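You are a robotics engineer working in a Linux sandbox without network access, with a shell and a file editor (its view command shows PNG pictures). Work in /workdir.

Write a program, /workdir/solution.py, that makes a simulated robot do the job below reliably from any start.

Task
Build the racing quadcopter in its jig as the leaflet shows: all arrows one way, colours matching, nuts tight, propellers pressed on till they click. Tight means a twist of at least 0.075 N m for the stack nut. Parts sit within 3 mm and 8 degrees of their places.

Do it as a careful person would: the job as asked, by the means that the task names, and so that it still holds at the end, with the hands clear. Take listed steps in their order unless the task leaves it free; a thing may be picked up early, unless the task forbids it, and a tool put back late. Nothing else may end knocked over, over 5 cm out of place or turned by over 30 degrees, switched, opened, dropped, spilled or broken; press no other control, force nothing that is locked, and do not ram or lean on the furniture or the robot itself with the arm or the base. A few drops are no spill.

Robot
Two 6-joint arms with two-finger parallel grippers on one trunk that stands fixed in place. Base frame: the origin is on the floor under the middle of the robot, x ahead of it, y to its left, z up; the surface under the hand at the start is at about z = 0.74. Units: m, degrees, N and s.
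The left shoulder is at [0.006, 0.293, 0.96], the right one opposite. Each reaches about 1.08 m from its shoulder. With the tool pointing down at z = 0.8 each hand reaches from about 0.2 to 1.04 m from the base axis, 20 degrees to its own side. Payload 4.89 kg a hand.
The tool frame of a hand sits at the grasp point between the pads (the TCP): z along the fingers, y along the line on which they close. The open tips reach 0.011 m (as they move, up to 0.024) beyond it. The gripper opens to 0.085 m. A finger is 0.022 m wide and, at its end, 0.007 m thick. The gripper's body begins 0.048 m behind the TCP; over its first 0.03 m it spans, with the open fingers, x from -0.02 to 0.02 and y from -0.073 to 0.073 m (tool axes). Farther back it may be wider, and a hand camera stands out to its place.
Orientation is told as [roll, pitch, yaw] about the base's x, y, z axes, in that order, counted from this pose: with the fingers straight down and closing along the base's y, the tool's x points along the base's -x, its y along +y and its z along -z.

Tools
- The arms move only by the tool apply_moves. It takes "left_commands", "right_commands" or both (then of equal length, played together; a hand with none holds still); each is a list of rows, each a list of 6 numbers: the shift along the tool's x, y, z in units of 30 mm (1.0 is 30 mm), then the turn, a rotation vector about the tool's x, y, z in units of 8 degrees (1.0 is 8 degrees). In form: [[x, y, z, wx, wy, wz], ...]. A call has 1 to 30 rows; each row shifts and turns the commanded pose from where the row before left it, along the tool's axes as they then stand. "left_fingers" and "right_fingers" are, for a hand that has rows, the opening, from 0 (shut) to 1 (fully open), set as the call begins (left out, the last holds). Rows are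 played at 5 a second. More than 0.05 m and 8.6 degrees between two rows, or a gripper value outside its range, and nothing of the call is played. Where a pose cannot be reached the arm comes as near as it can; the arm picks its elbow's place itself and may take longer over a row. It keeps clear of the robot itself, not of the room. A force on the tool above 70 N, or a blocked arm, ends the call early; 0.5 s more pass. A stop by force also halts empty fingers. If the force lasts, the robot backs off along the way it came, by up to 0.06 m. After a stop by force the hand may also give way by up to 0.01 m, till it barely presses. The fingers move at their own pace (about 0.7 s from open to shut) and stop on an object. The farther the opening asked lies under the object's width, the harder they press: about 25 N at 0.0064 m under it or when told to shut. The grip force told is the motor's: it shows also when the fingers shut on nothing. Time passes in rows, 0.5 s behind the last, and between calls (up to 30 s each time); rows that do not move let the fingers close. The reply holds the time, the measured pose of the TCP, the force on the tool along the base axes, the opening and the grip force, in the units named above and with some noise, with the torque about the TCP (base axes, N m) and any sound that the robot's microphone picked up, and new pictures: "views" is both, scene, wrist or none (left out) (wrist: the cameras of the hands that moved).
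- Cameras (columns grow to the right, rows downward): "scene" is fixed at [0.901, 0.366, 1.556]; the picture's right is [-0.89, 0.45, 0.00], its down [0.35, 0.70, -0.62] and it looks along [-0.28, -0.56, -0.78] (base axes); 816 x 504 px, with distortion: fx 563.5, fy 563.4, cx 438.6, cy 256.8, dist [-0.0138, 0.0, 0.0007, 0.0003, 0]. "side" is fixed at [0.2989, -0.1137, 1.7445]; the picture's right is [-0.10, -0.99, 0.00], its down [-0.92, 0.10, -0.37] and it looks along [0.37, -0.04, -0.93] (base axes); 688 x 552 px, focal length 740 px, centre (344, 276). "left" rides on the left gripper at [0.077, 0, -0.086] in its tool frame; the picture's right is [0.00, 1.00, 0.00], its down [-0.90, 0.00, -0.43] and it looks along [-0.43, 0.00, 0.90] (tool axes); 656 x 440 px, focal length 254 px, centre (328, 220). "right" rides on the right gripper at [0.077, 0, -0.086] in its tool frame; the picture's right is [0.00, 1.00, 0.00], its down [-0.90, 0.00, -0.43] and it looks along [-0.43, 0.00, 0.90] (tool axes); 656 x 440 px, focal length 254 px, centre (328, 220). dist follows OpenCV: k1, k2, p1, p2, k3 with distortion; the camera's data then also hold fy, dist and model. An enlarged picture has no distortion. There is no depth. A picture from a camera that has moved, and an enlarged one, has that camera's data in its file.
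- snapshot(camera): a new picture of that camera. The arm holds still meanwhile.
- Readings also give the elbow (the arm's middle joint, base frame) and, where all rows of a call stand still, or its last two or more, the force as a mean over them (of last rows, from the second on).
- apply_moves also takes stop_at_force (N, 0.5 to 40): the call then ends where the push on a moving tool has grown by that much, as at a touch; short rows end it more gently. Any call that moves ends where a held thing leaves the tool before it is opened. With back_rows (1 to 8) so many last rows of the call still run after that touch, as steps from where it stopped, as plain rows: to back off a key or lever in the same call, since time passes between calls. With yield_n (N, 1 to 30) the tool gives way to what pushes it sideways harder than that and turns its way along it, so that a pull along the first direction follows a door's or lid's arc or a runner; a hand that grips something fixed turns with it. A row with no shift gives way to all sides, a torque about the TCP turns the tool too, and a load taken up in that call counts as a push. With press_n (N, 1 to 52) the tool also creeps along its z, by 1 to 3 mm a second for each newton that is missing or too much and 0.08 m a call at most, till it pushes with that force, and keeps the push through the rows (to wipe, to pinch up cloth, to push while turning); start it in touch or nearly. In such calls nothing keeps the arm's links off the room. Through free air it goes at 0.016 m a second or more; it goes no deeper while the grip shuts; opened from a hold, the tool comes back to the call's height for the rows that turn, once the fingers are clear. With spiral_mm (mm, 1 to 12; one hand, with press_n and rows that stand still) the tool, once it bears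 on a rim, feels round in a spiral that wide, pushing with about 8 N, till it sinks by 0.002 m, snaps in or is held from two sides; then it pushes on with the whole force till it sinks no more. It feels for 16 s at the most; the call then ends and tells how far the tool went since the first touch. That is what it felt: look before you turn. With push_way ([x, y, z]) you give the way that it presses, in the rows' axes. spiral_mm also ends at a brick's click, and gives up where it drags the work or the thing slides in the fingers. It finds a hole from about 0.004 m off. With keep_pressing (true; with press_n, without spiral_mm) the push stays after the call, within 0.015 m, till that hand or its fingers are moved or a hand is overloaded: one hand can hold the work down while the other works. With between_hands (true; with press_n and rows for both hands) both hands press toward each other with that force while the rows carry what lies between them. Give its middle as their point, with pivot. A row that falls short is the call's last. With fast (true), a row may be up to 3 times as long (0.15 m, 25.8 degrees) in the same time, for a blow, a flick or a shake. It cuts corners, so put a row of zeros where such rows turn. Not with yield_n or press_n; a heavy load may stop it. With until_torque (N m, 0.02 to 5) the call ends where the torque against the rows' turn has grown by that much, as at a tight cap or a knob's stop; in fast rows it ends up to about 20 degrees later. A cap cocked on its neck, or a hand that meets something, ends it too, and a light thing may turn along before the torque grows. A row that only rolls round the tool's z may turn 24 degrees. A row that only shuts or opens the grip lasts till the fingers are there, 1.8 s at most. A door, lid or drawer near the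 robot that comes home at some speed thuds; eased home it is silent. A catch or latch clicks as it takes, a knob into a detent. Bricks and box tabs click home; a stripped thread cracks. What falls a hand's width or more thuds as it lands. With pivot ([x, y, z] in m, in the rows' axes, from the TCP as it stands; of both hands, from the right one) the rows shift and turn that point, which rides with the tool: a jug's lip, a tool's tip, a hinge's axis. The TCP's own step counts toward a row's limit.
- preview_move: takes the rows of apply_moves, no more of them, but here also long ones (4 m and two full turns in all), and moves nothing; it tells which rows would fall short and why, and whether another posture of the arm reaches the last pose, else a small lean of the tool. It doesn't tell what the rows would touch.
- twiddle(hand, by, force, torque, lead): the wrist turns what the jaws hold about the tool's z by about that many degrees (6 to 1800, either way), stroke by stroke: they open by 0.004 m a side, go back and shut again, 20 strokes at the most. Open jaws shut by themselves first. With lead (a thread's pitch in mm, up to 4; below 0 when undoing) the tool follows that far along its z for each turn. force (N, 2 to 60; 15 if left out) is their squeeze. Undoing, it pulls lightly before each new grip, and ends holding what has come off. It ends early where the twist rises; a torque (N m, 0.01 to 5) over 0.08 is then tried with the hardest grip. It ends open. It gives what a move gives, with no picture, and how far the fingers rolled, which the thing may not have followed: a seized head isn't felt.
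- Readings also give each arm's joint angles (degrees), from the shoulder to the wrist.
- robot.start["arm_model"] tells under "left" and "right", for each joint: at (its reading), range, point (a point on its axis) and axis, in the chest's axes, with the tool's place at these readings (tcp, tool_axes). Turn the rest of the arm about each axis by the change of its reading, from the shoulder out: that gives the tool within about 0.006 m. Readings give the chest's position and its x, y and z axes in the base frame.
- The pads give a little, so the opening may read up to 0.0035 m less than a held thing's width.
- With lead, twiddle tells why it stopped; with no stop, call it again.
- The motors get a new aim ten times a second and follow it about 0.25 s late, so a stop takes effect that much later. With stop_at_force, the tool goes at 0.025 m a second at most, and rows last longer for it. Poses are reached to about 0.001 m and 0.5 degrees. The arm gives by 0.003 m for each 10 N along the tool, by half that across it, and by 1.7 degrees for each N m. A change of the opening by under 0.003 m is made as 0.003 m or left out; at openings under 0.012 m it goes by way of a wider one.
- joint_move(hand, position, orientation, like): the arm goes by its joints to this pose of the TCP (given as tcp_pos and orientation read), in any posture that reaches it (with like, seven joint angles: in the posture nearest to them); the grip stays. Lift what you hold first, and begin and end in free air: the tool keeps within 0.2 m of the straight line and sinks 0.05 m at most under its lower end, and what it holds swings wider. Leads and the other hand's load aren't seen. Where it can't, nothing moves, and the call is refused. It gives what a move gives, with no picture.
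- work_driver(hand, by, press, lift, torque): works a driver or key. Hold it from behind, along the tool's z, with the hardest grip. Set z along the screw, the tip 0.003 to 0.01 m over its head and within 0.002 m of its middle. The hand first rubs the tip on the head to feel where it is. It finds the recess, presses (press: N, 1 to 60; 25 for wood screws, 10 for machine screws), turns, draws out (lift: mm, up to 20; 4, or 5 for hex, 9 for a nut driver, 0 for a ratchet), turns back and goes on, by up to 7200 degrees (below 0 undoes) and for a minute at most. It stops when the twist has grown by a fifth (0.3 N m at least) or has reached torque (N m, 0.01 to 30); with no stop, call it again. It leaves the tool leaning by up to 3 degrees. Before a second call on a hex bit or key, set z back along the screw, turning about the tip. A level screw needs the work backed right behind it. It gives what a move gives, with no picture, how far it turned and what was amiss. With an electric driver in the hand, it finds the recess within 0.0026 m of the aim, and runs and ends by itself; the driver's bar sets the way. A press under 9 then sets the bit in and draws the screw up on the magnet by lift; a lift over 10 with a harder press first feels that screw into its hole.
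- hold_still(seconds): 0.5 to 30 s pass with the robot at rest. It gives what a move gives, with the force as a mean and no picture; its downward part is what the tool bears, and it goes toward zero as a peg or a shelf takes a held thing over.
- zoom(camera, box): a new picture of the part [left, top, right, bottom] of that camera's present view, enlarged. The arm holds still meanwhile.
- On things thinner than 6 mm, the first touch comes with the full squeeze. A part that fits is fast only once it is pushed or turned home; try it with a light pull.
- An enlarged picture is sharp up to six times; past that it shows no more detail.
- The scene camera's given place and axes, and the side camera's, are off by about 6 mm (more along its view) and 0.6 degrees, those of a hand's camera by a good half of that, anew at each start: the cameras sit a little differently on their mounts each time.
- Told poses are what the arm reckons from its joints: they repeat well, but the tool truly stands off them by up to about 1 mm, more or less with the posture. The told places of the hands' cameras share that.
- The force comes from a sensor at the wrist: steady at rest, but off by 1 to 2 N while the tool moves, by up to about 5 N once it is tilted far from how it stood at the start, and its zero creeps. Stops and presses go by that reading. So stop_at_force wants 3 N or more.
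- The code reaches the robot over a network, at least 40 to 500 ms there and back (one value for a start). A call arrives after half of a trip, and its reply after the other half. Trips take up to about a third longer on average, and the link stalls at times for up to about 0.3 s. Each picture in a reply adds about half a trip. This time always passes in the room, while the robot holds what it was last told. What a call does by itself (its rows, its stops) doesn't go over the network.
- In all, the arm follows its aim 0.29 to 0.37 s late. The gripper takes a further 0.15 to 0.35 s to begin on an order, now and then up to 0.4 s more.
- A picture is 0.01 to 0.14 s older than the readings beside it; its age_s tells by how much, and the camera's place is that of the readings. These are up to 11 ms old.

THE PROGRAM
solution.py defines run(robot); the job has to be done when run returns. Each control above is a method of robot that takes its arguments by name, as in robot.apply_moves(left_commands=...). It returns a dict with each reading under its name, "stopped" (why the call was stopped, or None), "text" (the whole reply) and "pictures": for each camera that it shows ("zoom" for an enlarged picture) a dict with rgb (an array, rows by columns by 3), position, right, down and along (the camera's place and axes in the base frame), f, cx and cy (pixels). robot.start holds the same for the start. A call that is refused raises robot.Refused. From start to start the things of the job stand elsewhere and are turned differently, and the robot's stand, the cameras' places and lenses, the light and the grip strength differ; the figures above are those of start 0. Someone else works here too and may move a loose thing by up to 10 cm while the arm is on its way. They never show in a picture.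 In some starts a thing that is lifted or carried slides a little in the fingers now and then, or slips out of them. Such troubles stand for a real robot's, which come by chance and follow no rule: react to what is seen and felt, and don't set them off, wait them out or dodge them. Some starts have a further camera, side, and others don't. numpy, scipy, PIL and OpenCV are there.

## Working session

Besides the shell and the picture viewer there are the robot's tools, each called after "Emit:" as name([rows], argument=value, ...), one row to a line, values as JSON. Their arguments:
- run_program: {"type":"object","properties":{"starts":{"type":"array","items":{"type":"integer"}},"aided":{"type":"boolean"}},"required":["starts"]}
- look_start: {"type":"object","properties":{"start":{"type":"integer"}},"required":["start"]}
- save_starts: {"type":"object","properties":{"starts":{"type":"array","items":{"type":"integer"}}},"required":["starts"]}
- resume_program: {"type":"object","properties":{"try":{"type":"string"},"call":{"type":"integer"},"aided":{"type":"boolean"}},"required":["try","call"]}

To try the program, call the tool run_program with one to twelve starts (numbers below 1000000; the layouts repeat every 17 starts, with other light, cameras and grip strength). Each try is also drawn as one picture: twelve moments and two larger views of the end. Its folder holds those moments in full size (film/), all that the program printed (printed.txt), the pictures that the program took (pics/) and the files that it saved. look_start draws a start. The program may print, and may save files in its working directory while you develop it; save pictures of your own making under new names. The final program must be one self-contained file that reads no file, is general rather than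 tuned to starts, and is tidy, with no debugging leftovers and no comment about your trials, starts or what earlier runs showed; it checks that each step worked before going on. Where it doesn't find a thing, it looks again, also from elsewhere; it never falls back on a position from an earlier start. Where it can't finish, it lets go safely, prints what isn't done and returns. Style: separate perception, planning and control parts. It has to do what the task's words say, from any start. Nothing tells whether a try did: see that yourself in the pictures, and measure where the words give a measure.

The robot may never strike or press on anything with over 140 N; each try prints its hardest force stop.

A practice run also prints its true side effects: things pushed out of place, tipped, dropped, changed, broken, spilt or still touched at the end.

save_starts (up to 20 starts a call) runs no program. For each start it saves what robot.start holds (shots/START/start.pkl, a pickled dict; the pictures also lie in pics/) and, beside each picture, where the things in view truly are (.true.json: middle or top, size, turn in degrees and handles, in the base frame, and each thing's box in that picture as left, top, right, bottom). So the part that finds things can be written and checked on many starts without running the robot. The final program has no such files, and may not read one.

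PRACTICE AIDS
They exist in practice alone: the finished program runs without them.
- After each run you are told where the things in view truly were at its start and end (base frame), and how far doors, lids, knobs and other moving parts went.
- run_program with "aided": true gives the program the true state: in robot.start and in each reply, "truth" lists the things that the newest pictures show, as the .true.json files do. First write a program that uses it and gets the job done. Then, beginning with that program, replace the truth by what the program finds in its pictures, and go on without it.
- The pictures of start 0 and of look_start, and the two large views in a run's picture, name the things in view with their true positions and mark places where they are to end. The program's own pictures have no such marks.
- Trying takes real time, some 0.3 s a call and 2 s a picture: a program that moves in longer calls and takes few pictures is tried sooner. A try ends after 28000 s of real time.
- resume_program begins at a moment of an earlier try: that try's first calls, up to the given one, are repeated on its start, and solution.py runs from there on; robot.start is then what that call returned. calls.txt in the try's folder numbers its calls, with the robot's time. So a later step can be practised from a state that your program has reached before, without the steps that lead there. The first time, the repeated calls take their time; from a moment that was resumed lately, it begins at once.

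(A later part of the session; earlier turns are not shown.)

```bash
cd /workdir && cat src/50_plan.py src/55_plan_stray.py; cat dev/build.py dev/trace.py dev/x_cases.py dev/x_drop.py dev/ev.sh
```

```text
# ======================================================================================
# Planning: the leaflet's steps, and where a hand looks, grasps and travels
# ======================================================================================

GRASP_GAP, RELEASE_GAP = 8.0, 6.0       # how much wider than a part the fingers open
WALL_GAP = 20.0
TRAVEL_MARGIN, TRAVEL_HEIGHT = 9.0, 36.0
FREE_VIEW = 9.0                         # the angle from the fingers' way that they hide least
# Ways to take a part that lies awkwardly: how poor each is, the hand's lean, and its offset.
GRASP_VARIANTS = sorted((abs(lean) / 20.0 + np.abs(offset) @ [0.08, 0.3, 0.2], lean, offset)
                        for lean in (0, 10, -10, 20, -20, 30, -30, 40, -40)
                        for offset in ((0, 0, 0), (6, 0, 0), (-6, 0, 0), (0, 2.5, 1.5), (0, -2.5, 1.5),
                                       (0, 0, 3)))

# A part's place, in the axes of the thing that carries it (an index into the seats, or None for
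# the jig). Its underside has to come down from the height entry to get there.
Seat = namedtuple("Seat", "kind carrier frame entry")
# The hand's pose in a part's axes, and the turn about the upright at which the part is put down.
Grasp = namedtuple("Grasp", "frame turn")
# The arm that moves a loose part, its hand's pose in the part's axes, and the part's new pose.
Shift = namedtuple("Shift", "arm frame spot")


def leaflet_seats():
    """Every part's seat, in the order of the leaflet's steps."""
    def on_screws(kind, x, y, z, yaw=0.0):
        return Seat(kind, 0, pose(x, y, z, yaw), SCREW_TOP - z)

    arms = [("red", 45), ("blue", -45), ("red", -135), ("blue", 135)]
    crosswise = [SCREWS[index] for index in (0, 2, 1, 3)]
    return [Seat(BOTTOM_PLATE, None, pose(z=JIG_BED), 6.0),
            *(on_screws(MOTOR_ARM[colour], 0, 0, 2.9, yaw) for colour, yaw in arms),
            on_screws(SPEED_CONTROLLER, 0, 0, 8.2),
            *(on_screws(SLEEVE, x, y, 16.5) for x, y in SCREWS),
            on_screws(FLIGHT_CONTROLLER, 0, 0, 28.7),
            on_screws(TOP_PLATE, 0, 0, 30.8),
            *(on_screws(NUT, x, y, 46.1) for x, y in crosswise),
            *(Seat(PROPELLER[colour], 1 + index, pose(MOTOR_AT, 0, MOTOR_TOP + 1.2, 90),
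                   SHAFT_TOP - MOTOR_TOP - 1.2) for index, (colour, _) in enumerate(arms))]


def finished_model(seats, jig):
    """All parts as they will stand when the job is done."""
    things = []
    for seat in seats:
        carrier = jig if seat.carrier is None else things[seat.carrier]
        things.append(Thing(seat.kind, carrier.frame @ seat.frame, fixed=True))
    return things


def body_points(arm, frame, opening):
    return np.concatenate([apply(frame, hand_skin(round(opening))), arm.links(frame)])


def spacing(room, arm, frame, opening, without=None):
    """How well the hand fits in at this pose: the room to its sides (mm), or zero."""
    if not arm.reaches(frame, 12.0):
        return 0.0
    points = body_points(arm, frame, opening)
    if room.wall_gap(points) < WALL_GAP:
        return 0.0
    return next((margin for margin in (6.0, 4.0, 2.5, 1.2)
                 if room.headroom(points, margin, without) > 0.3), 0.0)


def route(room, arm, start, goal, points):
    """Poses from start to goal that lift the points, given in the hand's axes, over what is between."""
    frames = [start, *arm.path(start, goal, 30.0)]
    lowest = []
    for frame in frames:
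        body = np.concatenate([apply(frame, points), arm.links(frame)])
        lowest.append(frame[2, 3] + max(TRAVEL_MARGIN - room.headroom(body, TRAVEL_MARGIN),
                                        room.table + TRAVEL_HEIGHT - body[:, 2].min()))
    return [raised(frame, max(0.0, max(lowest[max(index - 1, 0):index + 2]) - frame[2, 3]))
            for index, frame in enumerate(frames)]


def eye_pose(eye, target, yaw):
    """The hand's pose with its camera at eye and the target in the free part of its picture."""
    ahead, _, down = apply(inverse(pose(*eye, yaw)), target)
    lean = FREE_VIEW - math.degrees(math.atan2(ahead, -down))
    return pose(*eye, yaw) @ leaning(lean) @ pose(*-CAMERA[:3, 3])


def is_open(room, arm, frame):
    """Whether the arm reaches this pose and has plenty of room there."""
    points = body_points(arm, frame, FULL_OPENING)
    return arm.reaches(frame, 12.0) and room.wall_gap(points) > 2 * WALL_GAP \
        and room.headroom(points, 24.0) > 24.0


def viewpoint(room, arm, target, offset):
    """A pose with the camera looking at the target from as near to the offset as there is room for."""
    eye = np.add(target, offset)
    home = np.array([520.0, 0.6 * arm.base[1], room.table + 450.0])
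    frames = (eye_pose(eye + share * (home - eye), target, 0.0) for share in np.linspace(0, 1, 21))
    return next((frame for frame in frames if is_open(room, arm, frame)), eye_pose(home, target, 0.0))


def grasp_frame(grip, turn, lean=0.0, offset=(0.0, 0.0, 0.0)):
    height = max(grip.height, 11.0 * abs(math.sin(math.radians(lean))) + 1.0)
    return pose(grip.x, 0.0, height, turn) @ pose(*offset) @ leaning(lean) \
        @ pose(z=tip_depth(grip.width))


def plan_fitting(room, arm, thing, spot, place):
    """The best upright grasp with which a part can be taken from a spot and fitted, or None."""
    grip, symmetry = thing.kind.grip, thing.kind.symmetry
    takes, puts = {}, {}
    for turn in grip.turns:
        take, put = spot @ grasp_frame(grip, turn), place @ grasp_frame(grip, turn)
        view_distance = apart(put @ CAMERA, place)
        if view_distance < 135.0:
            takes[turn] = (spacing(room, arm, take, grip.width + GRASP_GAP, thing), arm.roll(take))
            puts[turn] = (spacing(room, arm, put, grip.width + RELEASE_GAP, thing), arm.roll(put),
                          view_distance)
    options = [(math.log(takes[a][0] * puts[b][0]) - puts[b][2] / 150.0
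                - (abs(takes[a][1] - puts[b][1]) + abs(puts[b][1])) / 600.0, a, b)
               for a in takes for b in puts
               if takes[a][0] and puts[b][0] and (not symmetry or (a - b) % symmetry == 0)]
    if not options:
        return None
    _, a, b = max(options)
    return Grasp(grasp_frame(grip, a), b - a)


def open_places(room, arm, near):
    """Places on the bare table within the arm's easy reach, the nearest to a point first."""
    clear = cv2.erode((room.seen & ~room.strange).astype(np.uint8), disc(45)) & room.among_things()
    places = room.places[::6, ::6][clear[::6, ::6] > 0]
    for x, y in sorted(places, key=lambda place: np.hypot(*(place - near[:2]))):
        upright = pose(x, y, room.table + 30.0)
        if arm.spare(upright) > 30.0 and room.wall_gap(arm.links(upright)) > 2 * WALL_GAP:
            yield x, y


def free_spots(room, arm, thing):
    """Poses on the table at which a part would have room all round."""
    for x, y in open_places(room, arm, thing.middle):
        for turn in (0, 45, -45, 90, -90) if thing.kind.symmetry else (0,):
            spot = pose(x, y, room.table, yaw_of(thing.frame) + turn) @ pose(-thing.kind.grip.x)
            if room.headroom(apply(spot, thing.kind.surface[0][:300]), 22.0, thing) > -0.5:
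                yield spot


def any_grasps(room, arms, thing):
    """The ways in which a part can be taken at all, the best first: each an arm and a hand's pose."""
    grip = thing.kind.grip
    grasps = []
    for cost, lean, offset in GRASP_VARIANTS:
        if grasps and cost - math.log(6.0) > min(grasp[0] for grasp in grasps) + 0.3:
            break
        for arm in arms:
            for turn in grip.turns:
                frame = grasp_frame(grip, turn, lean, offset)
                room_there = spacing(room, arm, thing.frame @ frame, grip.width + GRASP_GAP, thing)
                if room_there:
                    grasps.append((cost + (arm is not arms[0]) * 0.6 - math.log(room_there)
                                   + abs(arm.roll(thing.frame @ frame)) / 400.0, arm, frame))
    return [grasp[1:] for grasp in sorted(grasps, key=lambda grasp: grasp[0])]


def plan_shift(room, fitter, thing, grasps, place):
    """How to move a part, by one of the grasps, to a spot from which the fitter can fit it."""
    for spot in free_spots(room, fitter, thing) if grasps else ():
        if plan_fitting(room, fitter, thing, spot, place):
            for arm, frame in grasps[:6]:
                if spacing(room, arm, spot @ frame, thing.kind.grip.width + GRASP_GAP, thing) >= 4.0:
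                    return Shift(arm, frame, spot)
    return None
# ======================================================================================
# Planning: taking up a stray part, one that lies anyhow, and standing it on the table
# ======================================================================================

STEEPEST_PINCH = 62.0
SETTING_LEANS = np.array([leaning(lean) for lean in range(-76, 77, 4)])
SETTING_ROLLS = (0, 30, -30, 155, -155, 70, -70, 110, -110)
# How far the finger tips pass the middle of a hold, and the pads stand aside: each with how poor it is.
PINCH_DEPTHS = ((8.0, 0.0), (5.0, 0.15), (3.0, 0.45), (1.0, 1.3))
PINCH_ASIDES = ((0.0, 0.0), (4.5, 0.2), (-4.5, 0.2), (7.5, 0.5), (-7.5, 0.5))

# The hand's pose in a stray's axes, the width between the pads, and how wide they open before.
Pinch = namedtuple("Pinch", "frame width opening")


def slant(frames):
    """How far a part in these poses is from standing upright."""
    return np.degrees(np.arccos(np.clip(frames[..., 2, 2], -1, 1)))


def lowest(points):
    """How low points in a hand's axes come, for each of the hand's leans."""
    return (SETTING_LEANS[:, 2, :3] @ points.T).min(1)


def pinch_options(thing):
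    """The pinches of a stray that come from above, each with how poor it is, the best first."""
    options = []
    for hold in thing.kind.holds:
        hand_low = lowest(hand_skin(round(hold.width))) - 1.5
        off_middle = 0.02 * np.hypot(*(hold.frame[:2, 3] - [thing.kind.grip.x, 0.0]))
        for lean in range(-180, 180, 10):
            turned = hold.frame @ leaning(lean)
            tilt, roll = tilt_of(thing.frame @ turned), abs((thing.frame @ turned)[2, 1])
            if tilt > STEEPEST_PINCH:
                continue
            part_low = lowest(apply(inverse(turned), thing.kind.surface[0][:500]))
            left = slant(SETTING_LEANS @ inverse(turned))
            for (beyond, shallow), (aside, askew) in itertools.product(PINCH_DEPTHS, PINCH_ASIDES):
                offset = [aside, 0.0, tip_depth(hold.width) - beyond]
                least = left[SETTING_LEANS[:, 2, :3] @ offset + hand_low > part_low].min(initial=999.0)
                options.append((max(least - 8.0, 0.0) / 14.0 + (tilt / 50.0) ** 2 + roll + off_middle
                                + shallow + askew, hold, turned @ pose(*offset)))
    return sorted((option for option in options if option[0] < 30.0), key=lambda option: option[0])


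def drawn_back(hand, distance):
    """A hand's pose drawn back along its pads, as steeply upward as that can be."""
    return hand @ pose(*distance * unit(hand[2, :3] * [1.0, 0.0, 1.0]))


def plan_pinch(room, arm, thing, spurned):
    """The best way to take a stray, or None. It keeps away from the spurned poses of the hand."""
    def passes_part(hands, opening):
        return all(thing.kind.shape(apply(inverse(thing.frame) @ hand, hand_skin(round(opening)))).min()
                   > 0.8 for hand in hands)

    best, least = None, np.inf
    for cost, hold, frame in pinch_options(thing):
        if cost > least:
            break
        way = [drawn_back(thing.frame @ frame, distance) for distance in (0.0, 12.0, 28.0)]
        if any(np.abs(step_of(inverse(other) @ way[0])).max() < 12.0 for other in spurned) \
                or apply(way[0], hand_skin(round(hold.width)))[:, 2].min() < room.table + 0.8 \
                or not passes_part(way[:1], hold.width + 4.0):
            continue
        for gap, narrow in ((16.0, 0.0), (10.0, 0.3), (6.0, 0.9)):
            opening = hold.width + gap
            if cost + narrow < least and passes_part(way, opening):
                room_there = spacing(room, arm, way[0], opening)
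                total = cost + narrow + math.log(6.0 / max(room_there, 1e-9))
                if room_there and total < least and all(spacing(room, arm, hand, opening)
                                                        for hand in way[1:]):
                    best, least = Pinch(frame, hold.width, opening), total
    return best


def plan_setting(room, arm, thing, pinch):
    """The hand's pose in which a pinched stray meets a free part of the table, as upright as can be."""
    held = inverse(pinch.frame)
    points = apply(held, thing.kind.surface[0])
    middle = (points.min(0) + points.max(0)) / 2
    lifts, left = -lowest(points), slant(SETTING_LEANS @ held)
    possible = np.flatnonzero(lifts + lowest(hand_skin(round(pinch.width))) > 1.0)
    for margin in (45.0, 20.0):
        patch_of_table = spiral(150) * (np.linalg.norm(points - middle, axis=1).max() + margin)
        places = (place for place in open_places(room, arm, thing.middle)
                  if room.headroom(patch_of_table + [*place, room.table], 9.0) > -0.5)
        places = list(itertools.islice(places, 0, 100, 10))
        for index in possible[np.argsort(left[possible])]:
            turned = pose(*-apply(SETTING_LEANS[index], middle)[:2]) @ SETTING_LEANS[index]
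            for (x, y), roll in itertools.product(places, SETTING_ROLLS):
                hand = pose(x, y, room.table + lifts[index], arm.heading(pose(x, y)) + roll) @ turned
                if spacing(room, arm, hand, pinch.opening) >= 4.0:
                    return hand
    return None
import glob,sys,os
os.chdir('/workdir')
extra=sys.argv[1:]
files=sorted(glob.glob('src/*.py'))
s='\n\n'.join(open(f).read() for f in files+extra)
import re
if not extra: s=re.sub(r'(?m)^ *note\(.*\n','',s)
open('solution.py','w').write(s)
compile(s,'solution.py','exec')
print('built',len(s.splitlines()),'lines')
import symtable,builtins,ast
top=symtable.symtable(s,'solution.py','exec')
known={x.get_name() for x in top.get_symbols() if x.is_assigned() or x.is_imported() or x.is_namespace()}|set(dir(builtins))
used=set()
def walk(t):
    for x in t.get_symbols():
        if x.is_global() and x.is_referenced():
            used.add(x.get_name())
            if x.get_name() not in known: print('UNDEFINED',x.get_name(),'in',t.get_name())
    for c in t.get_children(): walk(c)
walk(top)
tree=ast.parse(s)
attrs={n.attr for n in ast.walk(tree) if isinstance(n,ast.Attribute)}
if not extra:
    print('unused:',[x.get_name() for x in top.get_symbols() if x.get_name() not in used and x.get_name()!='run' and not x.is_referenced()],
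      [m.name for c in tree.body if isinstance(c,ast.ClassDef) for m in c.body if isinstance(m,ast.FunctionDef) and m.name not in attrs and not m.name.startswith('__')])
import pickle as _pk, time as _tm, os as _os
_TF=open('trace.txt','w')
def _tr(*a): print(*a,file=_TF,flush=True)
_LOG=[]; _call=Link.call; _H={}; _hi=Hand.__init__
def _hinit(self,link,side,room): _hi(self,link,side,room); _H[side]=self
Hand.__init__=_hinit
_X=0; _N=[0]
def _traced(self,name,**a):
    r=_call(self,name,**a); _N[0]+=1
    h='left' if ('left_commands' in a or a.get('camera')=='left' or a.get('hand')=='left') else 'right'
    if name in('zoom','snapshot'):
        p=list(r['pictures'].values())[0]
        _LOG.append(dict(n=_N[0],side=h,pic={k:v for k,v in p.items() if k!='rgb'},png=cv2.imencode('.png',p['rgb'])[1],width=_H[h].width,correction=_H[h].correction.copy(),table_tint=_H[h].table_tint,read={k:v for k,v in self.readings.items() if k not in('pictures','arm_model','text')}))
        _tr(f'  #{_N[0]} pic{len(_LOG)-1} {h} f={p["f"]}')
    else:
        H=_H[h]; P=H.pose
        std=('time','left_','right_','chest','left joints','right joints')
        extra=[l for l in r['text'].splitlines() if not l.startswith(std)]
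        o={k:v for k,v in a.items() if not k.endswith('commands')}
        _tr(f'  #{_N[0]} t={r.get("time")} {name[:5]} {h[0]} {len(a.get(h+"_commands",[]))} {({k:(round(v,3) if isinstance(v,float) else v) for k,v in o.items()}) or ""} p={np.round(P[:3,3],1).tolist()} o={H.reading("orientation")} F={H.reading("contact_force")} w={H.width:.1f} g={H.reading("grasp_force")}',*([x[:110] for x in extra]))
    return r
Link.call=_traced
def _save(): _pk.dump(_LOG,open('log.pkl','wb'))
def f6(F): return np.round([*F[:3,3],yaw_of(F),*step_of(F@pose(yaw=-yaw_of(F)))[3:5]],2).tolist()
def note(tag,name,F=None,fit=None):
    _tr(tag,name,f6(F) if isinstance(F,np.ndarray) and F.shape==(4,4) else F,*([f'share {fit.share:.2f} sup {fit.support}'] if fit else []))
_run=run
def run(robot):
    t0=_tm.time()
    try: _run(robot)
    finally: _save(); _tr('real',round(_tm.time()-t0))
# practice only: keeps what locate and the rescue planners were given
_locate=locate; _CASES=[]; _PLANS=[]; _look=Hand.look; _stand=Rescuer.stand_up
def _room(r): return dict(things=[(t.kind.name,t.frame.copy(),t.merit,t.tint,t.fixed) for t in r.things],tall=r.tall.copy(),strange=r.strange.copy(),seen=r.seen.copy(),clutter=r.clutter.copy(),walls=list(r.walls),lain=list(r.lain),table=r.table)
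def _lk(self,points=None):
    v=_look(self,points); v.index=len(_LOG)-1; return v
Hand.look=_lk
def locate(room,kind,views,earlier,middle,half,seats=()):
    note('CASE',kind.name,len(_CASES))
    _CASES.append(dict(kind=kind.name,pics=[v.index for v in views],ref=earlier and [v.index for v in earlier],room=_room(room),middle=middle,half=half,seats=seats))
    return _locate(room,kind,views,earlier,middle,half,seats)
def _st(self,thing,spurned):
    note('PLAN',thing.kind.name,len(_PLANS))
    _PLANS.append(dict(kind=thing.kind.name,frame=thing.frame.copy(),spurned=list(spurned),room=_room(self.room),model=self.scout.right.link.readings['arm_model'],chest=self.scout.right.link.readings['chest position']))
    return _stand(self,thing,spurned)
Rescuer.stand_up=_st
_save0=_save
def _save():
    import gzip; _save0(); _pk.dump((_CASES,_PLANS),gzip.open('cases.pkl.gz','wb',1))
# practice only: lets parts fall at random moments of their carry
_P_DROP=0.5
_D=dict(rng=None,plan=None,done=set())
_put_on=Builder.put_on; _play=Hand.play
def _put(self,seat,turn):
    if _D['rng'] is None: _D['rng']=np.random.default_rng(int(self.link.robot.start['pictures']['scene']['rgb'].sum()))
    n=len(self.fitted); r=_D['rng']
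    if n not in _D['done']:
        _D['done'].add(n)
        if r.random()<(_P_DROP if seat.kind not in (NUT,SLEEVE) else .3) or seat.kind is BOTTOM_PLATE: _D['plan']=[0 if r.random()<.15 else 1, min(1.,r.uniform(.25,1.3))]
    try: return _put_on(self,seat,turn)
    finally: _D['plan']=None
def _pl(self,steps,opening=None,**o):
    p=_D['plan']
    if p and self.load:
        if p[0]: p[0]-=1
        else:
            _D['plan']=None; k=max(0,round(p[1]*len(steps))-2)
            if k: _play(self,steps[:k])
            thing,frame,width=self.load; self.load=None
            _play(self,(steps[k:k+3]+[np.zeros(6)]*3)[:3],width+6.)
            thing.frame=self.pose@frame; note('DROP',thing.kind.name,f'{p[1]:.2f}')
            self.move(raised(self.aim,60.)); raise Slip(thing)
    return _play(self,steps,opening,**o)
Builder.put_on=_put; Hand.play=_pl
#!/bin/bash
# ev.sh RUN_START [max]: the notable events of a try
grep -nE "^(DROP|SLIP|LOCATE|ODD|RESCUE|real)|heard: th|^SEAT.*share 0.[0-5]|^HELD.*share 0.[0-6]" /workdir/runs/$1/trace.txt | grep -v "^[0-9]*:  #" | sed -e 's/\.[0-9]*\([],]\)/\1/g; s/, /,/g; s/ sup .*//; s/ filled / f /; s/ edges / e /; s/ before / b /;s/ share / s /' | cut -c1-130 | head -${2:-60}
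tail -3 /workdir/runs/$1/printed.txt 2>/dev/null | cut -c1-200
```

```bash
cd /workdir && cp -r src bak/src_026 && python3 dev/build.py dev/trace.py dev/x_cases.py
```

```text
built 2485 lines
```

Emit:
run_program(starts=[43,52,44,46])

```text
start 43: the program ran to its end; ended at 1734 s after 600 calls; force stops 0; side effects: none; picture: runs/027_start43/film.png
truly, at the start (base frame, m): bottom plate middle [0.818, -0.223, 0.766], turned -92.0 degrees; motor arm middle [0.565, 0.004, 0.755], turned -79.0 degrees; spacer sleeve middle [0.509, -0.249, 0.746], turned 32.0 degrees; motor arm middle [0.68, 0.047, 0.755], turned 177.0 degrees; spacer sleeve middle [0.798, 0.042, 0.746], turned -54.0 degrees; motor arm middle [0.874, 0.043, 0.755], turned -58.0 degrees; spacer sleeve middle [0.786, -0.113, 0.746], turned -14.0 degrees; motor arm middle [0.676, -0.1, 0.755], turned 111.0 degrees; spacer sleeve middle [0.632, 0.095, 0.746], turned 145.0 degrees; speed controller middle [0.944, -0.07, 0.744], turned -89.0 degrees; flight controller middle [0.678, -0.441, 0.746], turned 109.0 degrees; top plate middle [0.773, -0.483, 0.747], turned 17.0 degrees; push-on propeller middle [0.506, -0.614, 0.746], turned -43.0 degrees; stack nut middle [0.48, -0.363, 0.746], turned 85.0 degrees; push-on propeller middle [0.479, -0.469, 0.746], turned -22.0 degrees; stack nut middle [0.634, -0.512, 0.746], turned -35.0 degrees
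truly, at the end (base frame, m): bottom plate middle [0.664, -0.284, 0.788], turned -102.0 degrees; motor arm middle [0.698, -0.335, 0.78], turned -58.0 degrees; spacer sleeve middle [0.68, -0.305, 0.784], turned 20.0 degrees; motor arm middle [0.719, -0.247, 0.78], turned 33.0 degrees; spacer sleeve middle [0.65, -0.257, 0.784], turned -81.0 degrees; motor arm middle [0.632, -0.227, 0.78], turned 121.0 degrees; spacer sleeve middle [0.642, -0.296, 0.784], turned -28.0 degrees; motor arm middle [0.611, -0.316, 0.78], turned -146.0 degrees; spacer sleeve middle [0.689, -0.266, 0.784], turned 118.0 degrees; speed controller middle [0.665, -0.281, 0.774], turned -102.0 degrees; flight controller middle [0.665, -0.281, 0.796], turned -102.0 degrees; top plate middle [0.665, -0.281, 0.799], turned -102.0 degrees; push-on propeller middle [0.723, -0.375, 0.795], turned -58.0 degrees; stack nut middle [0.68, -0.305, 0.814], turned 88.0 degrees; push-on propeller middle [0.573, -0.342, 0.795], turned 33.0 degrees; stack nut middle [0.641, -0.297, 0.814], turned -11.0 degrees

start 52: the program ran to its end; ended at 1688 s after 614 calls; force stops 0; side effects: none; picture: runs/027_start52/film.png
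truly, at the start (base frame, m): bottom plate middle [0.884, -0.106, 0.766], turned -96.0 degrees; motor arm middle [0.564, 0.095, 0.755], turned -77.0 degrees; spacer sleeve middle [0.659, 0.242, 0.746], turned 144.0 degrees; motor arm middle [0.849, 0.163, 0.755], turned -174.0 degrees; spacer sleeve middle [0.634, -0.007, 0.746], turned -85.0 degrees; motor arm middle [0.935, 0.064, 0.755], turned -64.0 degrees; spacer sleeve middle [0.701, 0.027, 0.746], turned -37.0 degrees; motor arm middle [0.802, -0.022, 0.755], turned -70.0 degrees; spacer sleeve middle [0.639, -0.037, 0.746], turned 122.0 degrees; speed controller middle [0.878, -0.219, 0.744], turned -103.0 degrees; flight controller middle [0.573, -0.286, 0.746], turned -39.0 degrees; top plate middle [0.787, -0.434, 0.747], turned 79.0 degrees; push-on propeller middle [0.81, -0.322, 0.746], turned -59.0 degrees; stack nut middle [0.565, -0.142, 0.746], turned -52.0 degrees; push-on propeller middle [0.495, -0.429, 0.746], turned -172.0 degrees; stack nut middle [0.693, -0.319, 0.746], turned -59.0 degrees
truly, at the end (base frame, m): bottom plate middle [0.714, -0.184, 0.788], turned -102.0 degrees; motor arm middle [0.748, -0.236, 0.78], turned -60.0 degrees; spacer sleeve middle [0.739, -0.166, 0.784], turned 117.0 degrees; motor arm middle [0.769, -0.147, 0.78], turned 33.0 degrees; spacer sleeve middle [0.692, -0.196, 0.784], turned -96.0 degrees; motor arm middle [0.682, -0.127, 0.78], turned 120.0 degrees; spacer sleeve middle [0.7, -0.158, 0.784], turned -49.0 degrees; motor arm middle [0.662, -0.215, 0.78], turned -147.0 degrees; spacer sleeve middle [0.731, -0.205, 0.784], turned 94.0 degrees; speed controller middle [0.715, -0.181, 0.774], turned -102.0 degrees; flight controller middle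 [0.715, -0.181, 0.796], turned -102.0 degrees; top plate middle [0.715, -0.181, 0.799], turned -102.0 degrees; push-on propeller middle [0.658, -0.087, 0.795], turned -59.0 degrees; stack nut middle [0.691, -0.197, 0.814], turned -59.0 degrees; push-on propeller middle [0.623, -0.241, 0.795], turned -147.0 degrees; stack nut middle [0.699, -0.157, 0.814], turned -40.0 degrees

start 44: the program ran to its end; ended at 1495 s after 607 calls; force stops 0; side effects: none; picture: runs/027_start44/film.png
truly, at the start (base frame, m): bottom plate middle [0.89, -0.124, 0.766], turned -91.0 degrees; motor arm middle [0.645, 0.001, 0.755], turned -85.0 degrees; spacer sleeve middle [0.589, -0.203, 0.746], turned -154.0 degrees; motor arm middle [0.771, -0.002, 0.755], turned 128.0 degrees; spacer sleeve middle [0.747, -0.348, 0.746], turned -150.0 degrees; motor arm middle [0.887, 0.025, 0.755], turned 73.0 degrees; spacer sleeve middle [0.969, -0.049, 0.746], turned 1.0 degrees; motor arm middle [0.854, 0.151, 0.755], turned 179.0 degrees; spacer sleeve middle [0.694, 0.091, 0.746], turned -54.0 degrees; speed controller middle [0.615, -0.351, 0.744], turned 163.0 degrees; flight controller middle [0.847, -0.31, 0.746], turned -117.0 degrees; top plate middle [0.833, -0.599, 0.747], turned 115.0 degrees; push-on propeller middle [0.423, -0.38, 0.746], turned -154.0 degrees; stack nut middle [0.853, -0.48, 0.746], turned -45.0 degrees; push-on propeller middle [0.449, -0.521, 0.746], turned 38.0 degrees; stack nut middle [0.753, -0.44, 0.746], turned 73.0 degrees
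truly, at the end (base frame, m): bottom plate middle [0.714, -0.234, 0.788], turned -102.0 degrees; motor arm middle [0.747, -0.286, 0.78], turned -60.0 degrees; spacer sleeve middle [0.73, -0.256, 0.784], turned -167.0 degrees; motor arm middle [0.662, -0.265, 0.78], turned -147.0 degrees; spacer sleeve middle [0.7, -0.208, 0.784], turned -132.0 degrees; motor arm middle [0.682, -0.177, 0.78], turned 121.0 degrees; spacer sleeve middle [0.739, -0.216, 0.784], turned -12.0 degrees; motor arm middle [0.768, -0.197, 0.78], turned 34.0 degrees; spacer sleeve middle [0.691, -0.246, 0.784], turned -81.0 degrees; speed controller middle [0.715, -0.231, 0.774], turned -103.0 degrees; flight controller middle [0.715, -0.231, 0.796], turned -103.0 degrees; top plate middle [0.715, -0.232, 0.799], turned -103.0 degrees; push-on propeller middle [0.658, -0.137, 0.795], turned -59.0 degrees; stack nut middle [0.738, -0.216, 0.814], turned -38.0 degrees; push-on propeller middle [0.622, -0.291, 0.795], turned 32.0 degrees; stack nut middle [0.699, -0.208, 0.814], turned 104.0 degrees

start 46: the program ran to its end; ended at 1580 s after 571 calls; force stops 0; side effects: none; picture: runs/027_start46/film.png
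truly, at the start (base frame, m): bottom plate middle [0.907, -0.101, 0.766], turned -111.0 degrees; motor arm middle [0.8, 0.094, 0.755], turned -119.0 degrees; spacer sleeve middle [0.704, 0.011, 0.746], turned 5.0 degrees; motor arm middle [0.462, -0.015, 0.755], turned -143.0 degrees; spacer sleeve middle [0.603, -0.323, 0.746], turned -37.0 degrees; motor arm middle [0.983, 0.057, 0.755], turned 135.0 degrees; spacer sleeve middle [0.895, 0.189, 0.746], turned 68.0 degrees; motor arm middle [0.586, 0.234, 0.755], turned -45.0 degrees; spacer sleeve middle [0.548, -0.098, 0.746], turned 64.0 degrees; speed controller middle [0.788, -0.037, 0.744], turned 149.0 degrees; flight controller middle [0.713, -0.352, 0.746], turned -56.0 degrees; top plate middle [0.809, -0.511, 0.747], turned -172.0 degrees; push-on propeller middle [0.427, -0.373, 0.746], turned -8.0 degrees; stack nut middle [0.521, -0.214, 0.746], turned -122.0 degrees; push-on propeller middle [0.517, -0.368, 0.746], turned -163.0 degrees; stack nut middle [0.673, -0.542, 0.746], turned -48.0 degrees
truly, at the end (base frame, m): bottom plate middle [0.714, -0.184, 0.788], turned -101.0 degrees; motor arm middle [0.749, -0.235, 0.78], turned -59.0 degrees; spacer sleeve middle [0.7, -0.158, 0.784], turned -7.0 degrees; motor arm middle [0.662, -0.216, 0.78], turned -146.0 degrees; spacer sleeve middle [0.731, -0.204, 0.784], turned -22.0 degrees; motor arm middle [0.682, -0.127, 0.78], turned 120.0 degrees; spacer sleeve middle [0.738, -0.166, 0.784], turned 56.0 degrees; motor arm middle [0.769, -0.147, 0.78], turned 32.0 degrees; spacer sleeve middle [0.692, -0.196, 0.784], turned 51.0 degrees; speed controller middle [0.715, -0.181, 0.774], turned -102.0 degrees; flight controller middle [0.715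, -0.181, 0.796], turned -102.0 degrees; top plate middle [0.715, -0.181, 0.799], turned -102.0 degrees; push-on propeller middle [0.773, -0.275, 0.795], turned -59.0 degrees; stack nut middle [0.73, -0.205, 0.814], turned -117.0 degrees; push-on propeller middle [0.624, -0.242, 0.795], turned -146.0 degrees; stack nut middle [0.738, -0.165, 0.814], turned -11.0 degrees
```

```bash
cd /workdir; for s in 43 52 44 46; do echo == $s; dev/ev.sh 027_start$s 30; grep -c "^SEAT" runs/027_start$s/trace.txt; grep -c snap runs/027_start$s/trace.txt; grep -c "rose to the torque" runs/027_start$s/trace.txt; done; ls runs/027_start43
```

```text
== 43
228:LOCATE red motor arm [831,51,743,-131,25,155] tilt 157 e 0.00 f 1.03 b 0.00 s 0.60
233:ODD red motor arm [[865,-14],[944,290],[856,180],[797,192],[924,219],[868,232],[810,242],[718,188],[735,228],[980,336]]
241:LOCATE red motor arm [833,50,737,-65,-0,-0] tilt 1 e 0.43 f 0.57 b 0.00 s 0.84
762:real 1653
20
4
4
== 52
166:SLIP blue motor arm [779,38,788,-69,0,-0]
174:LOCATE blue motor arm [518,-280,769,107,68,145] tilt 160 e -0.12 f -0.51 b 0.32 s 0.32
179:ODD blue motor arm [[804,-26],[990,-22]]
187:LOCATE blue motor arm [778,41,739,-69,-0,0] tilt 0 e 0.54 f 1.18 b 0.00 s 0.91
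790:real 1624
20
4
4
== 44
784:real 1553
20
4
4
== 46
729:real 1582
20
4
4
calls.txt
cases.pkl.gz
film
film.png
log.pkl
pics
printed.txt
solution.py
trace.txt
```

View /workdir/runs/027_start43/film.png

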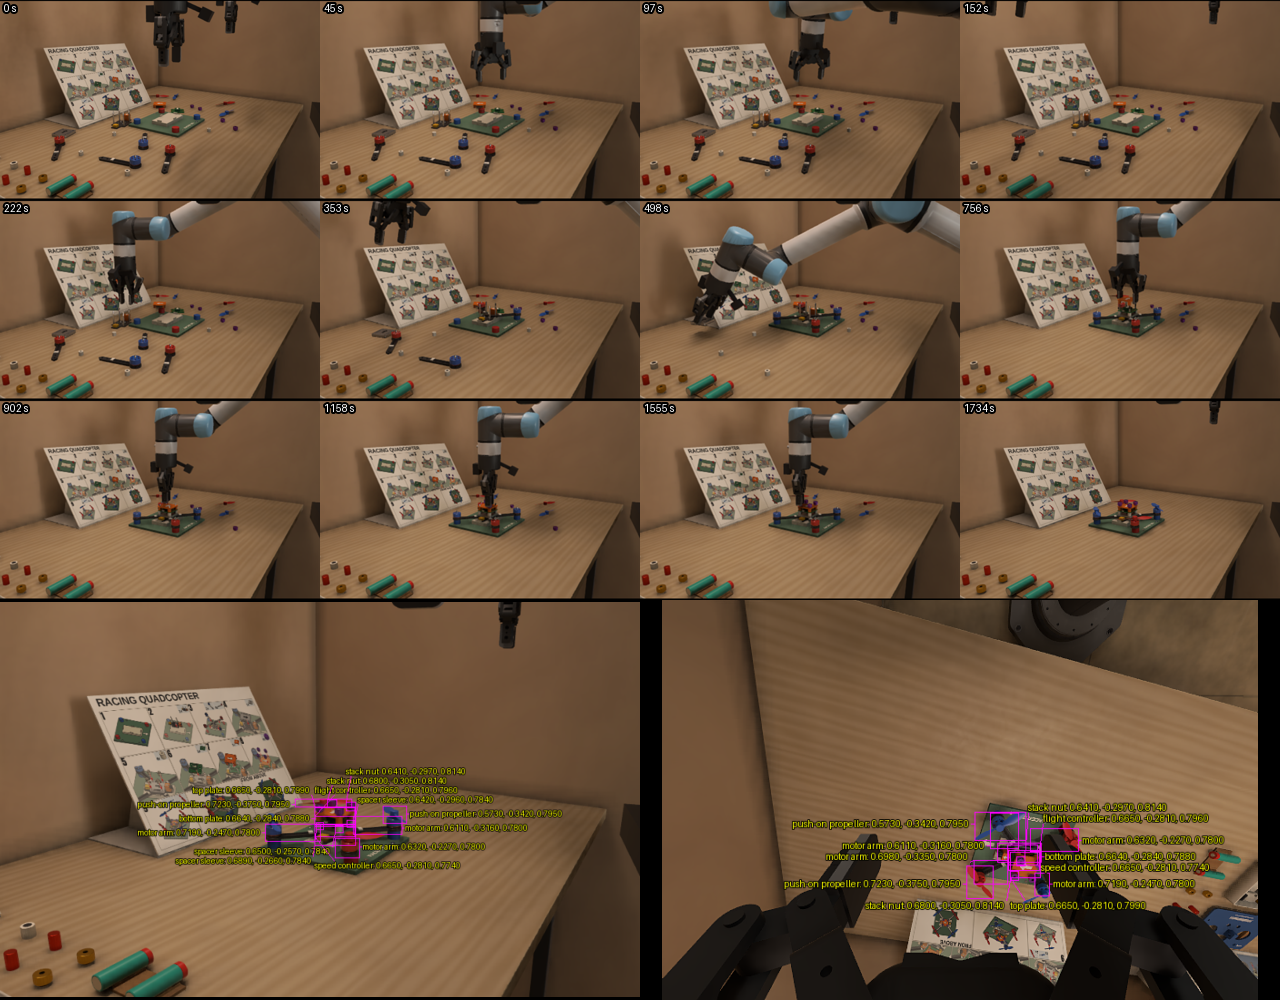

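```bash
cd /workdir && for s in 43 52 44 46; do echo == $s; grep -E "^(SEAT|TARGET|DEPTH|HELD|GRASP).*(motor arm|bottom plate|propeller)" runs/027_start$s/trace.txt | grep -vE "^TARGET bottom" | cut -c1-110 | grep -E "SEAT|TARGET"; done; cat shots/1/pics/*scene*.true.json | head -c 1500
```

```text
== 43
SEAT bottom plate [-0.16, 0.15, 0.26, 0.02, 0.04, -0.38] share 0.84 sup 322
SEAT red motor arm [-0.41, 0.67, 0.57, -0.2, -0.16, 0.02] share 0.89 sup 171
SEAT blue motor arm [0.45, -0.53, 0.25, 0.2, 0.22, 0.17] share 0.94 sup 171
SEAT red motor arm [0.1, 1.35, 0.26, -0.36, -0.16, 0.08] share 0.94 sup 202
SEAT blue motor arm [0.09, 0.14, 1.02, -0.13, 0.0, 0.37] share 0.94 sup 170
TARGET red motor arm [-0.08, 0.57, 0.1, -0.24, 0.0, 0.0] share 0.90 sup 82
SEAT red propeller [-0.32, -0.38, -0.53, 0.13, 1.35, 1.12] share 0.93 sup 120
TARGET blue motor arm [2.01, 0.54, -0.02, 0.76, 0.0, 0.0] share 0.80 sup 50
SEAT blue propeller [-0.09, 0.63, -1.33, 0.04, 1.14, -0.51] share 0.93 sup 123
TARGET red motor arm [-1.73, 0.69, -0.04, -1.08, 0.0, 0.0] share 0.81 sup 55
SEAT red propeller [1.23, -0.07, -1.05, -0.26, 0.8, 1.01] share 0.98 sup 140
TARGET blue motor arm [0.66, -0.07, 0.21, 0.77, 0.0, 0.0] share 0.85 sup 66
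SEAT blue propeller [-0.31, -0.13, -0.98, 0.22, 0.93, -0.8] share 0.91 sup 113
== 52
SEAT bottom plate [0.43, 0.41, 0.21, 0.04, -0.25, -0.21] share 0.92 sup 431
SEAT red motor arm [0.59, 0.68, 0.48, -0.08, 0.03, 0.14] share 0.89 sup 161
SEAT blue motor arm [-0.03, 0.41, 0.17, 0.05, 0.19, 0.15] share 0.94 sup 169
SEAT red motor arm [0.11, -0.55, 0.18, -0.1, -0.08, -0.06] share 0.90 sup 171
SEAT blue motor arm [0.56, 0.67, 0.4, -0.13, 0.23, -0.09] share 0.96 sup 220
TARGET red motor arm [-4.2, 0.92, 0.13, -2.58, 0.0, 0.0] share 0.86 sup 78
SEAT red propeller [-0.4, 0.32, 0.04, 0.52, -0.7, -0.52] share 0.98 sup 140
TARGET blue motor arm [0.1, -0.15, 0.09, 0.24, 0.0, 0.0] share 0.92 sup 90
SEAT blue propeller [0.19, -0.43, -0.53, 0.43, 0.73, -0.15] share 0.96 sup 133
TARGET red motor arm [-1.28, -0.78, 0.06, -0.93, 0.0, 0.0] share 0.94 sup 94
SEAT red propeller [0.54, -0.4, -0.27, -0.25, 0.52, 0.48] share 0.99 sup 143
TARGET blue motor arm [1.23, 0.77, 0.04, 0.57, 0.0, 0.0] share 0.94 sup 94
SEAT blue propeller [-0.16, -0.81, -0.51, -0.01, 0.6, -0.15] share 0.97 sup 135
== 44
SEAT bottom plate [-0.26, 0.11, 0.37, -0.23, -0.1, 0.03] share 0.89 sup 392
SEAT red motor arm [0.45, 0.07, 0.65, -0.1, -0.15, 0.27] share 0.90 sup 177
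SEAT blue motor arm [-0.13, 0.81, 0.52, -0.2, -0.03, 0.31] share 0.94 sup 195
SEAT red motor arm [0.32, 0.26, 0.45, -0.06, 0.15, 0.12] share 0.94 sup 201
SEAT blue motor arm [0.23, 0.35, 1.09, 0.0, 0.41, 0.42] share 0.97 sup 207
TARGET red motor arm [-2.31, 0.12, 0.17, -1.61, 0.0, 0.0] share 0.88 sup 86
SEAT red propeller [0.14, -0.14, 0.1, -0.35, -0.89, -0.6] share 0.97 sup 135
TARGET blue motor arm [0.62, 0.04, 0.15, 0.55, 0.0, 0.0] share 0.91 sup 82
SEAT blue propeller [-0.4, -0.22, -0.74, -0.3, 0.76, -0.18] share 0.94 sup 125
TARGET red motor arm [-2.51, 0.54, -0.03, -1.41, 0.0, 0.0] share 0.88 sup 72
SEAT red propeller [0.1, 0.24, -0.36, 0.04, -0.65, -0.54] share 0.99 sup 143
TARGET blue motor arm [1.2, 0.25, 0.06, 1.43, 0.0, 0.0] share 0.94 sup 95
SEAT blue propeller [-0.36, -0.58, -0.7, -0.06, 0.88, -0.28] share 0.95 sup 130
== 46
SEAT bottom plate [-0.39, 0.36, 0.34, 0.01, 0.06, -0.35] share 0.86 sup 345
SEAT red motor arm [0.09, 0.43, 1.08, -0.19, -0.18, 0.53] share 0.94 sup 168
SEAT blue motor arm [-0.6, 0.35, 0.03, 0.21, 0.5, 0.18] share 0.95 sup 240
SEAT red motor arm [0.41, -0.89, -0.26, -0.11, -0.15, 0.04] share 0.93 sup 196
SEAT blue motor arm [0.53, -0.45, 0.33, 0.27, -0.03, 0.02] share 0.97 sup 186
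TARGET red motor arm [-1.1, 0.5, 0.02, -1.04, 0.0, 0.0] share 0.85 sup 72
SEAT red propeller [0.6, 0.21, -0.07, 0.36, 0.76, 0.77] share 0.97 sup 135
TARGET blue motor arm [0.97, -0.36, 0.14, 1.01, 0.0, 0.0] share 0.86 sup 67
SEAT blue propeller [-0.56, -0.19, -0.45, 0.68, 0.99, -0.23] share 0.95 sup 130
TARGET red motor arm [0.38, -0.2, -0.01, -0.55, 0.0, 0.0] share 0.77 sup 47
SEAT red propeller [-1.32, 0.16, -0.48, -0.96, -0.67, -0.59] share 0.99 sup 143
TARGET blue motor arm [1.11, 0.27, 0.0, -0.4, 0.0, 0.0] share 0.89 sup 83
SEAT blue propeller [-0.68, -0.49, -0.24, 0.04, 0.96, -0.43] share 0.95 sup 130
{"time_s": 0.0, "things": [{"name": "bottom plate", "centre": [0.884, -0.107, 0.766], "size": [0.109, 0.054, 0.053], "yaw": -96.0, "tilt": 0, "foot_top_z": [0.74, 0.793], "box": [314, 223, 360, 276]}, {"name": "motor arm", "centre": [0.564, 0.095, 0.755], "size": [0.123, 0.03, 0.03], "yaw": -77.0, "tilt": 0, "foot_top_z": [0.74, 0.77], "box": [465, 353, 491, 438]}, {"name": "spacer sleeve", "centre": [0.659, 0.242, 0.746], "size": [0.012, 0.012, 0.012], "yaw": 144.0, "tilt": 0, "foot_top_z": [0.74, 0.752], "box": [353, 457, 365, 472]}, {"name": "motor arm", "centre": [0.849, 0.163, 0.755], "size": [0.123, 0.03, 0.03], "yaw": -174.0, "tilt": 0, "foot_top_z": [0.74, 0.77], "box": [223, 360, 305, 389]}, {"name": "spacer sleeve", "centre": [0.634, -0.007, 0.746], "size": [0.012, 0.012, 0.012], "yaw": -85.0, "tilt": 0, "foot_top_z": [0.74, 0.752], "box": [449, 325, 458, 336]}, {"name": "motor arm", "centre": [0.935, 0.064, 0.755], "size": [0.123, 0.03, 0.03], "yaw": -64.0, "tilt": 0, "foot_top_z": [0.74, 0.77], "box": [242, 276, 270, 341]}, {"name": "spacer sleeve", "centre": [0.701, 0.027, 0.746], "size": [0.012, 0.012, 0.012], "yaw": -37.0, "tilt": 0, "foot_top_z": [0.74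, 0.752], "box": [398, 327, 407, 340]}, {"name": "motor arm", "centre": [0.802, -0.022, 0.755], "size": [0.123, 0.03, 0.03], "yaw": -70.0, "tilt": 0, "foot_top_z": [0.74, 0.77], "box": [347, 264, 371, 327]}, {"name": "spacer sleeve", "centre": [0.639, -0.037, 0.746], "size": [0.012, 0.012, 0.012], "yaw": 121.0, "
```

```bash
cd /workdir && cat dev/lib.py | head -80; grep -nE "^(SEAT|CALIB)|pic" runs/027_start52/trace.txt | awk '{print $1,$2,$3,$4}' | grep -A3 -E "SEAT" | grep -vE "^--" | awk '{printf "%s ", $0; if (NR%4==0) print ""}' | cut -c1-160
```

```text
"""exec(open('dev/lib.py').read()) gives the whole library plus picture helpers."""
import glob as _g, pickle, json, sys, time
for _f in sorted(_g.glob('/workdir/src/*.py')): exec(compile(open(_f).read(),_f,'exec'))
np.set_printoptions(suppress=True,linewidth=170,precision=2)
def f6(F): return np.round([*F[:3,3],yaw_of(F),*step_of(F@pose(yaw=-yaw_of(F)))[3:5]],2).tolist()
def gam(im,g=.6): return (255*(im/255.)**g).astype('u1')
def mont(ims,n,path='/tmp/m.png',scale=1):
    ims=[cv2.resize(i,None,fx=scale,fy=scale,interpolation=cv2.INTER_AREA) if scale!=1 else i for i in ims]; h=max(i.shape[0] for i in ims); w=max(i.shape[1] for i in ims)
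    ims=[np.pad(i,((0,h-i.shape[0]),(0,w-i.shape[1]),(0,0))) for i in ims]
    while len(ims)%n: ims.append(ims[0]*0)
    cv2.imwrite(path,np.vstack([np.hstack(ims[i:i+n]) for i in range(0,len(ims),n)])[:,:,::-1])
def loadlog(run):
    L=pickle.load(open((_g.glob(f'/workdir/runs/{run}/log.pkl')+_g.glob(f'/workdir/runs/{run}*/log.pkl'))[0],'rb'))
    for l in L:
        if 'png' in l: l['pic']['rgb']=cv2.imdecode(l['png'],1)
    return L
def view_of(l,corr=None):
    s=l.get('side','right')
    return View(l['pic'],1000*np.array(l['read'][s+'_tcp_pos']),l.get('correction',np.eye(4)) if corr is None else corr,1000*l['read'][s+'_grip_width'],l.get('table_tint'))
def draw(view,outline,F,im=None,col=(0,255,0),blinds=()):
    if im is None: im=gam(view.rgb,.7)
    e=outline.seen(view,F,blinds)
    for u in view.project(apply(F,e.points)):
        i,j=int(round(u[1])),int(round(u[0])); im[i:i+2,j]=col; im[i,j:j+2]=col
    return im
def ortho(v,F,hx,hy,res,grid=10):
    X,Y=np.meshgrid(np.arange(-hx,hx,res),np.arange(hy,-hy,-res))
    uv=v.project(apply(F,np.stack([X,Y,X*0],-1))).astype('f4')
    im=gam(cv2.remap(v.rgb,uv,None,cv2.INTER_LINEAR),.7)
    if grid:
        o=im.copy()
        for x in np.arange(-(hx//grid)*grid,hx,grid): o[:,min(int(round((x+hx)/res)),o.shape[1]-1)]=(255,255,0) if x==0 else (0,255,255)
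        for y in np.arange(-(hy//grid)*grid,hy,grid): o[min(int(round((hy-y)/res)),o.shape[0]-1)]=(255,255,0) if y==0 else (0,255,255)
        im=(0.7*im+0.3*o).astype('u1')
    return im
def truth(n):
    out=[]
    for f in _g.glob(f'/workdir/shots/{n%17}/**/*.true.json',recursive=True):
        for t in json.load(open(f))['things']:
            if not any(o['name']==t['name'] and o['centre']==t['centre'] for o in out): out.append(t)
    return out
def note(*a): pass
import gzip
KINDS={k.name:k for k in PARTS+[JIG]}
def room_of(d):
    r=Room(d['table']); r.things=[Thing(KINDS[n],f,m,t,fx) for n,f,m,t,fx in d['things']]
    r.tall,r.strange,r.seen,r.walls,r.lain=d['tall'],d['strange'],d['seen'],d['walls'],d['lain']; r.clutter=d.get('clutter',np.zeros(Room.SHAPE,bool)); return r
def cases(run): return pickle.load(gzip.open(f'/workdir/runs/{run}/cases.pkl.gz'))
def arms_of(p): return [Arm(p['model'][s],p['chest']) for s in ('right','left')]
def room_map(room,mid,half,extra=(),k=6):
    im=np.zeros((*Room.SHAPE,3),'u1'); im[room.seen]=60; im[room.strange]=(200,60,200); t=room.tall>0; im[t]=np.stack([np.clip(room.tall[t]*1.2,0,255)]*2+[0*room.tall[t]],1)
    i,j=room.cells(np.array(mid)); n=int(half/3); im=cv2.resize(np.pad(im,((n,n),(n,n),(0,0)))[i:i+2*n,j:j+2*n],None,fx=k,fy=k,interpolation=cv2.INTER_NEAREST)
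    o=Room.CORNER+3*(np.array([i,j])-n-.5)
    for pts,col in [(apply(t.frame,t.kind.surface[0]),(0,255,0) if t.fixed else (0,200,255)) for t in room.things]+list(extra):
        for a,b in ((pts[:,:2]-o)/3*k).astype(int):
            if 0<=a<len(im) and 0<=b<len(im): im[a,b]=col
    return im[::-1,::-1].copy()
118:SEAT bottom plate [0.43, 120: #99 pic42 right 122: #101 pic43 right 124: #103 pic44 right 
147:SEAT red motor arm 149: #121 pic49 right 151: #123 pic50 right 153: #125 pic51 right 
209:SEAT blue motor arm 211: #167 pic66 right 213: #169 pic67 right 215: #171 pic68 right 
256:SEAT red motor arm 258: #203 pic75 right 260: #205 pic76 right 262: #207 pic77 right 
302:SEAT blue motor arm 304: #238 pic84 right 306: #240 pic85 right 308: #242 pic86 right 
346:SEAT speed controller [0.13, 348: #271 pic93 right 350: #273 pic94 right 352: #275 pic95 right 
372:SEAT spacer sleeve [-0.0, 374: #291 pic100 right 376: #293 pic101 right 378: #295 pic102 right 
398:SEAT spacer sleeve [-0.7, 400: #311 pic107 right 402: #313 pic108 right 404: #315 pic109 right 
427:SEAT spacer sleeve [-0.26, 429: #334 pic114 right 431: #336 pic115 right 433: #338 pic116 right 
456:SEAT spacer sleeve [-0.16, 458: #357 pic121 right 460: #359 pic122 right 462: #361 pic123 right 
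483:SEAT flight controller [0.08, 485: #377 pic128 right 487: #379 pic129 right 489: #381 pic130 right 
510:SEAT top plate [-0.09, 512: #397 pic135 right 514: #399 pic136 right 516: #401 pic137 right 
542:SEAT stack nut [0.17, 544: #422 pic142 right 546: #424 pic143 right 548: #426 pic144 right 
574:SEAT stack nut [-0.0, 576: #447 pic149 right 578: #449 pic150 right 580: #451 pic151 right 
609:SEAT stack nut [0.67, 611: #475 pic156 right 613: #477 pic157 right 615: #479 pic158 right 
645:SEAT stack nut [0.57, 647: #504 pic163 right 649: #506 pic164 right 651: #508 pic165 right 
675:SEAT red propeller [-0.4, 677: #527 pic170 right 679: #529 pic171 right 681: #531 pic172 right 
705:SEAT blue propeller [0.19, 707: #550 pic177 right 709: #552 pic178 right 711: #554 pic179 right 
736:SEAT red propeller [0.54, 738: #574 pic184 right 740: #576 pic185 right 742: #578 pic186 right 
782:SEAT blue propeller [-0.16, 784: #609 pic193 right 786: #611 pic194 right 788: #613 pic195 right 
```

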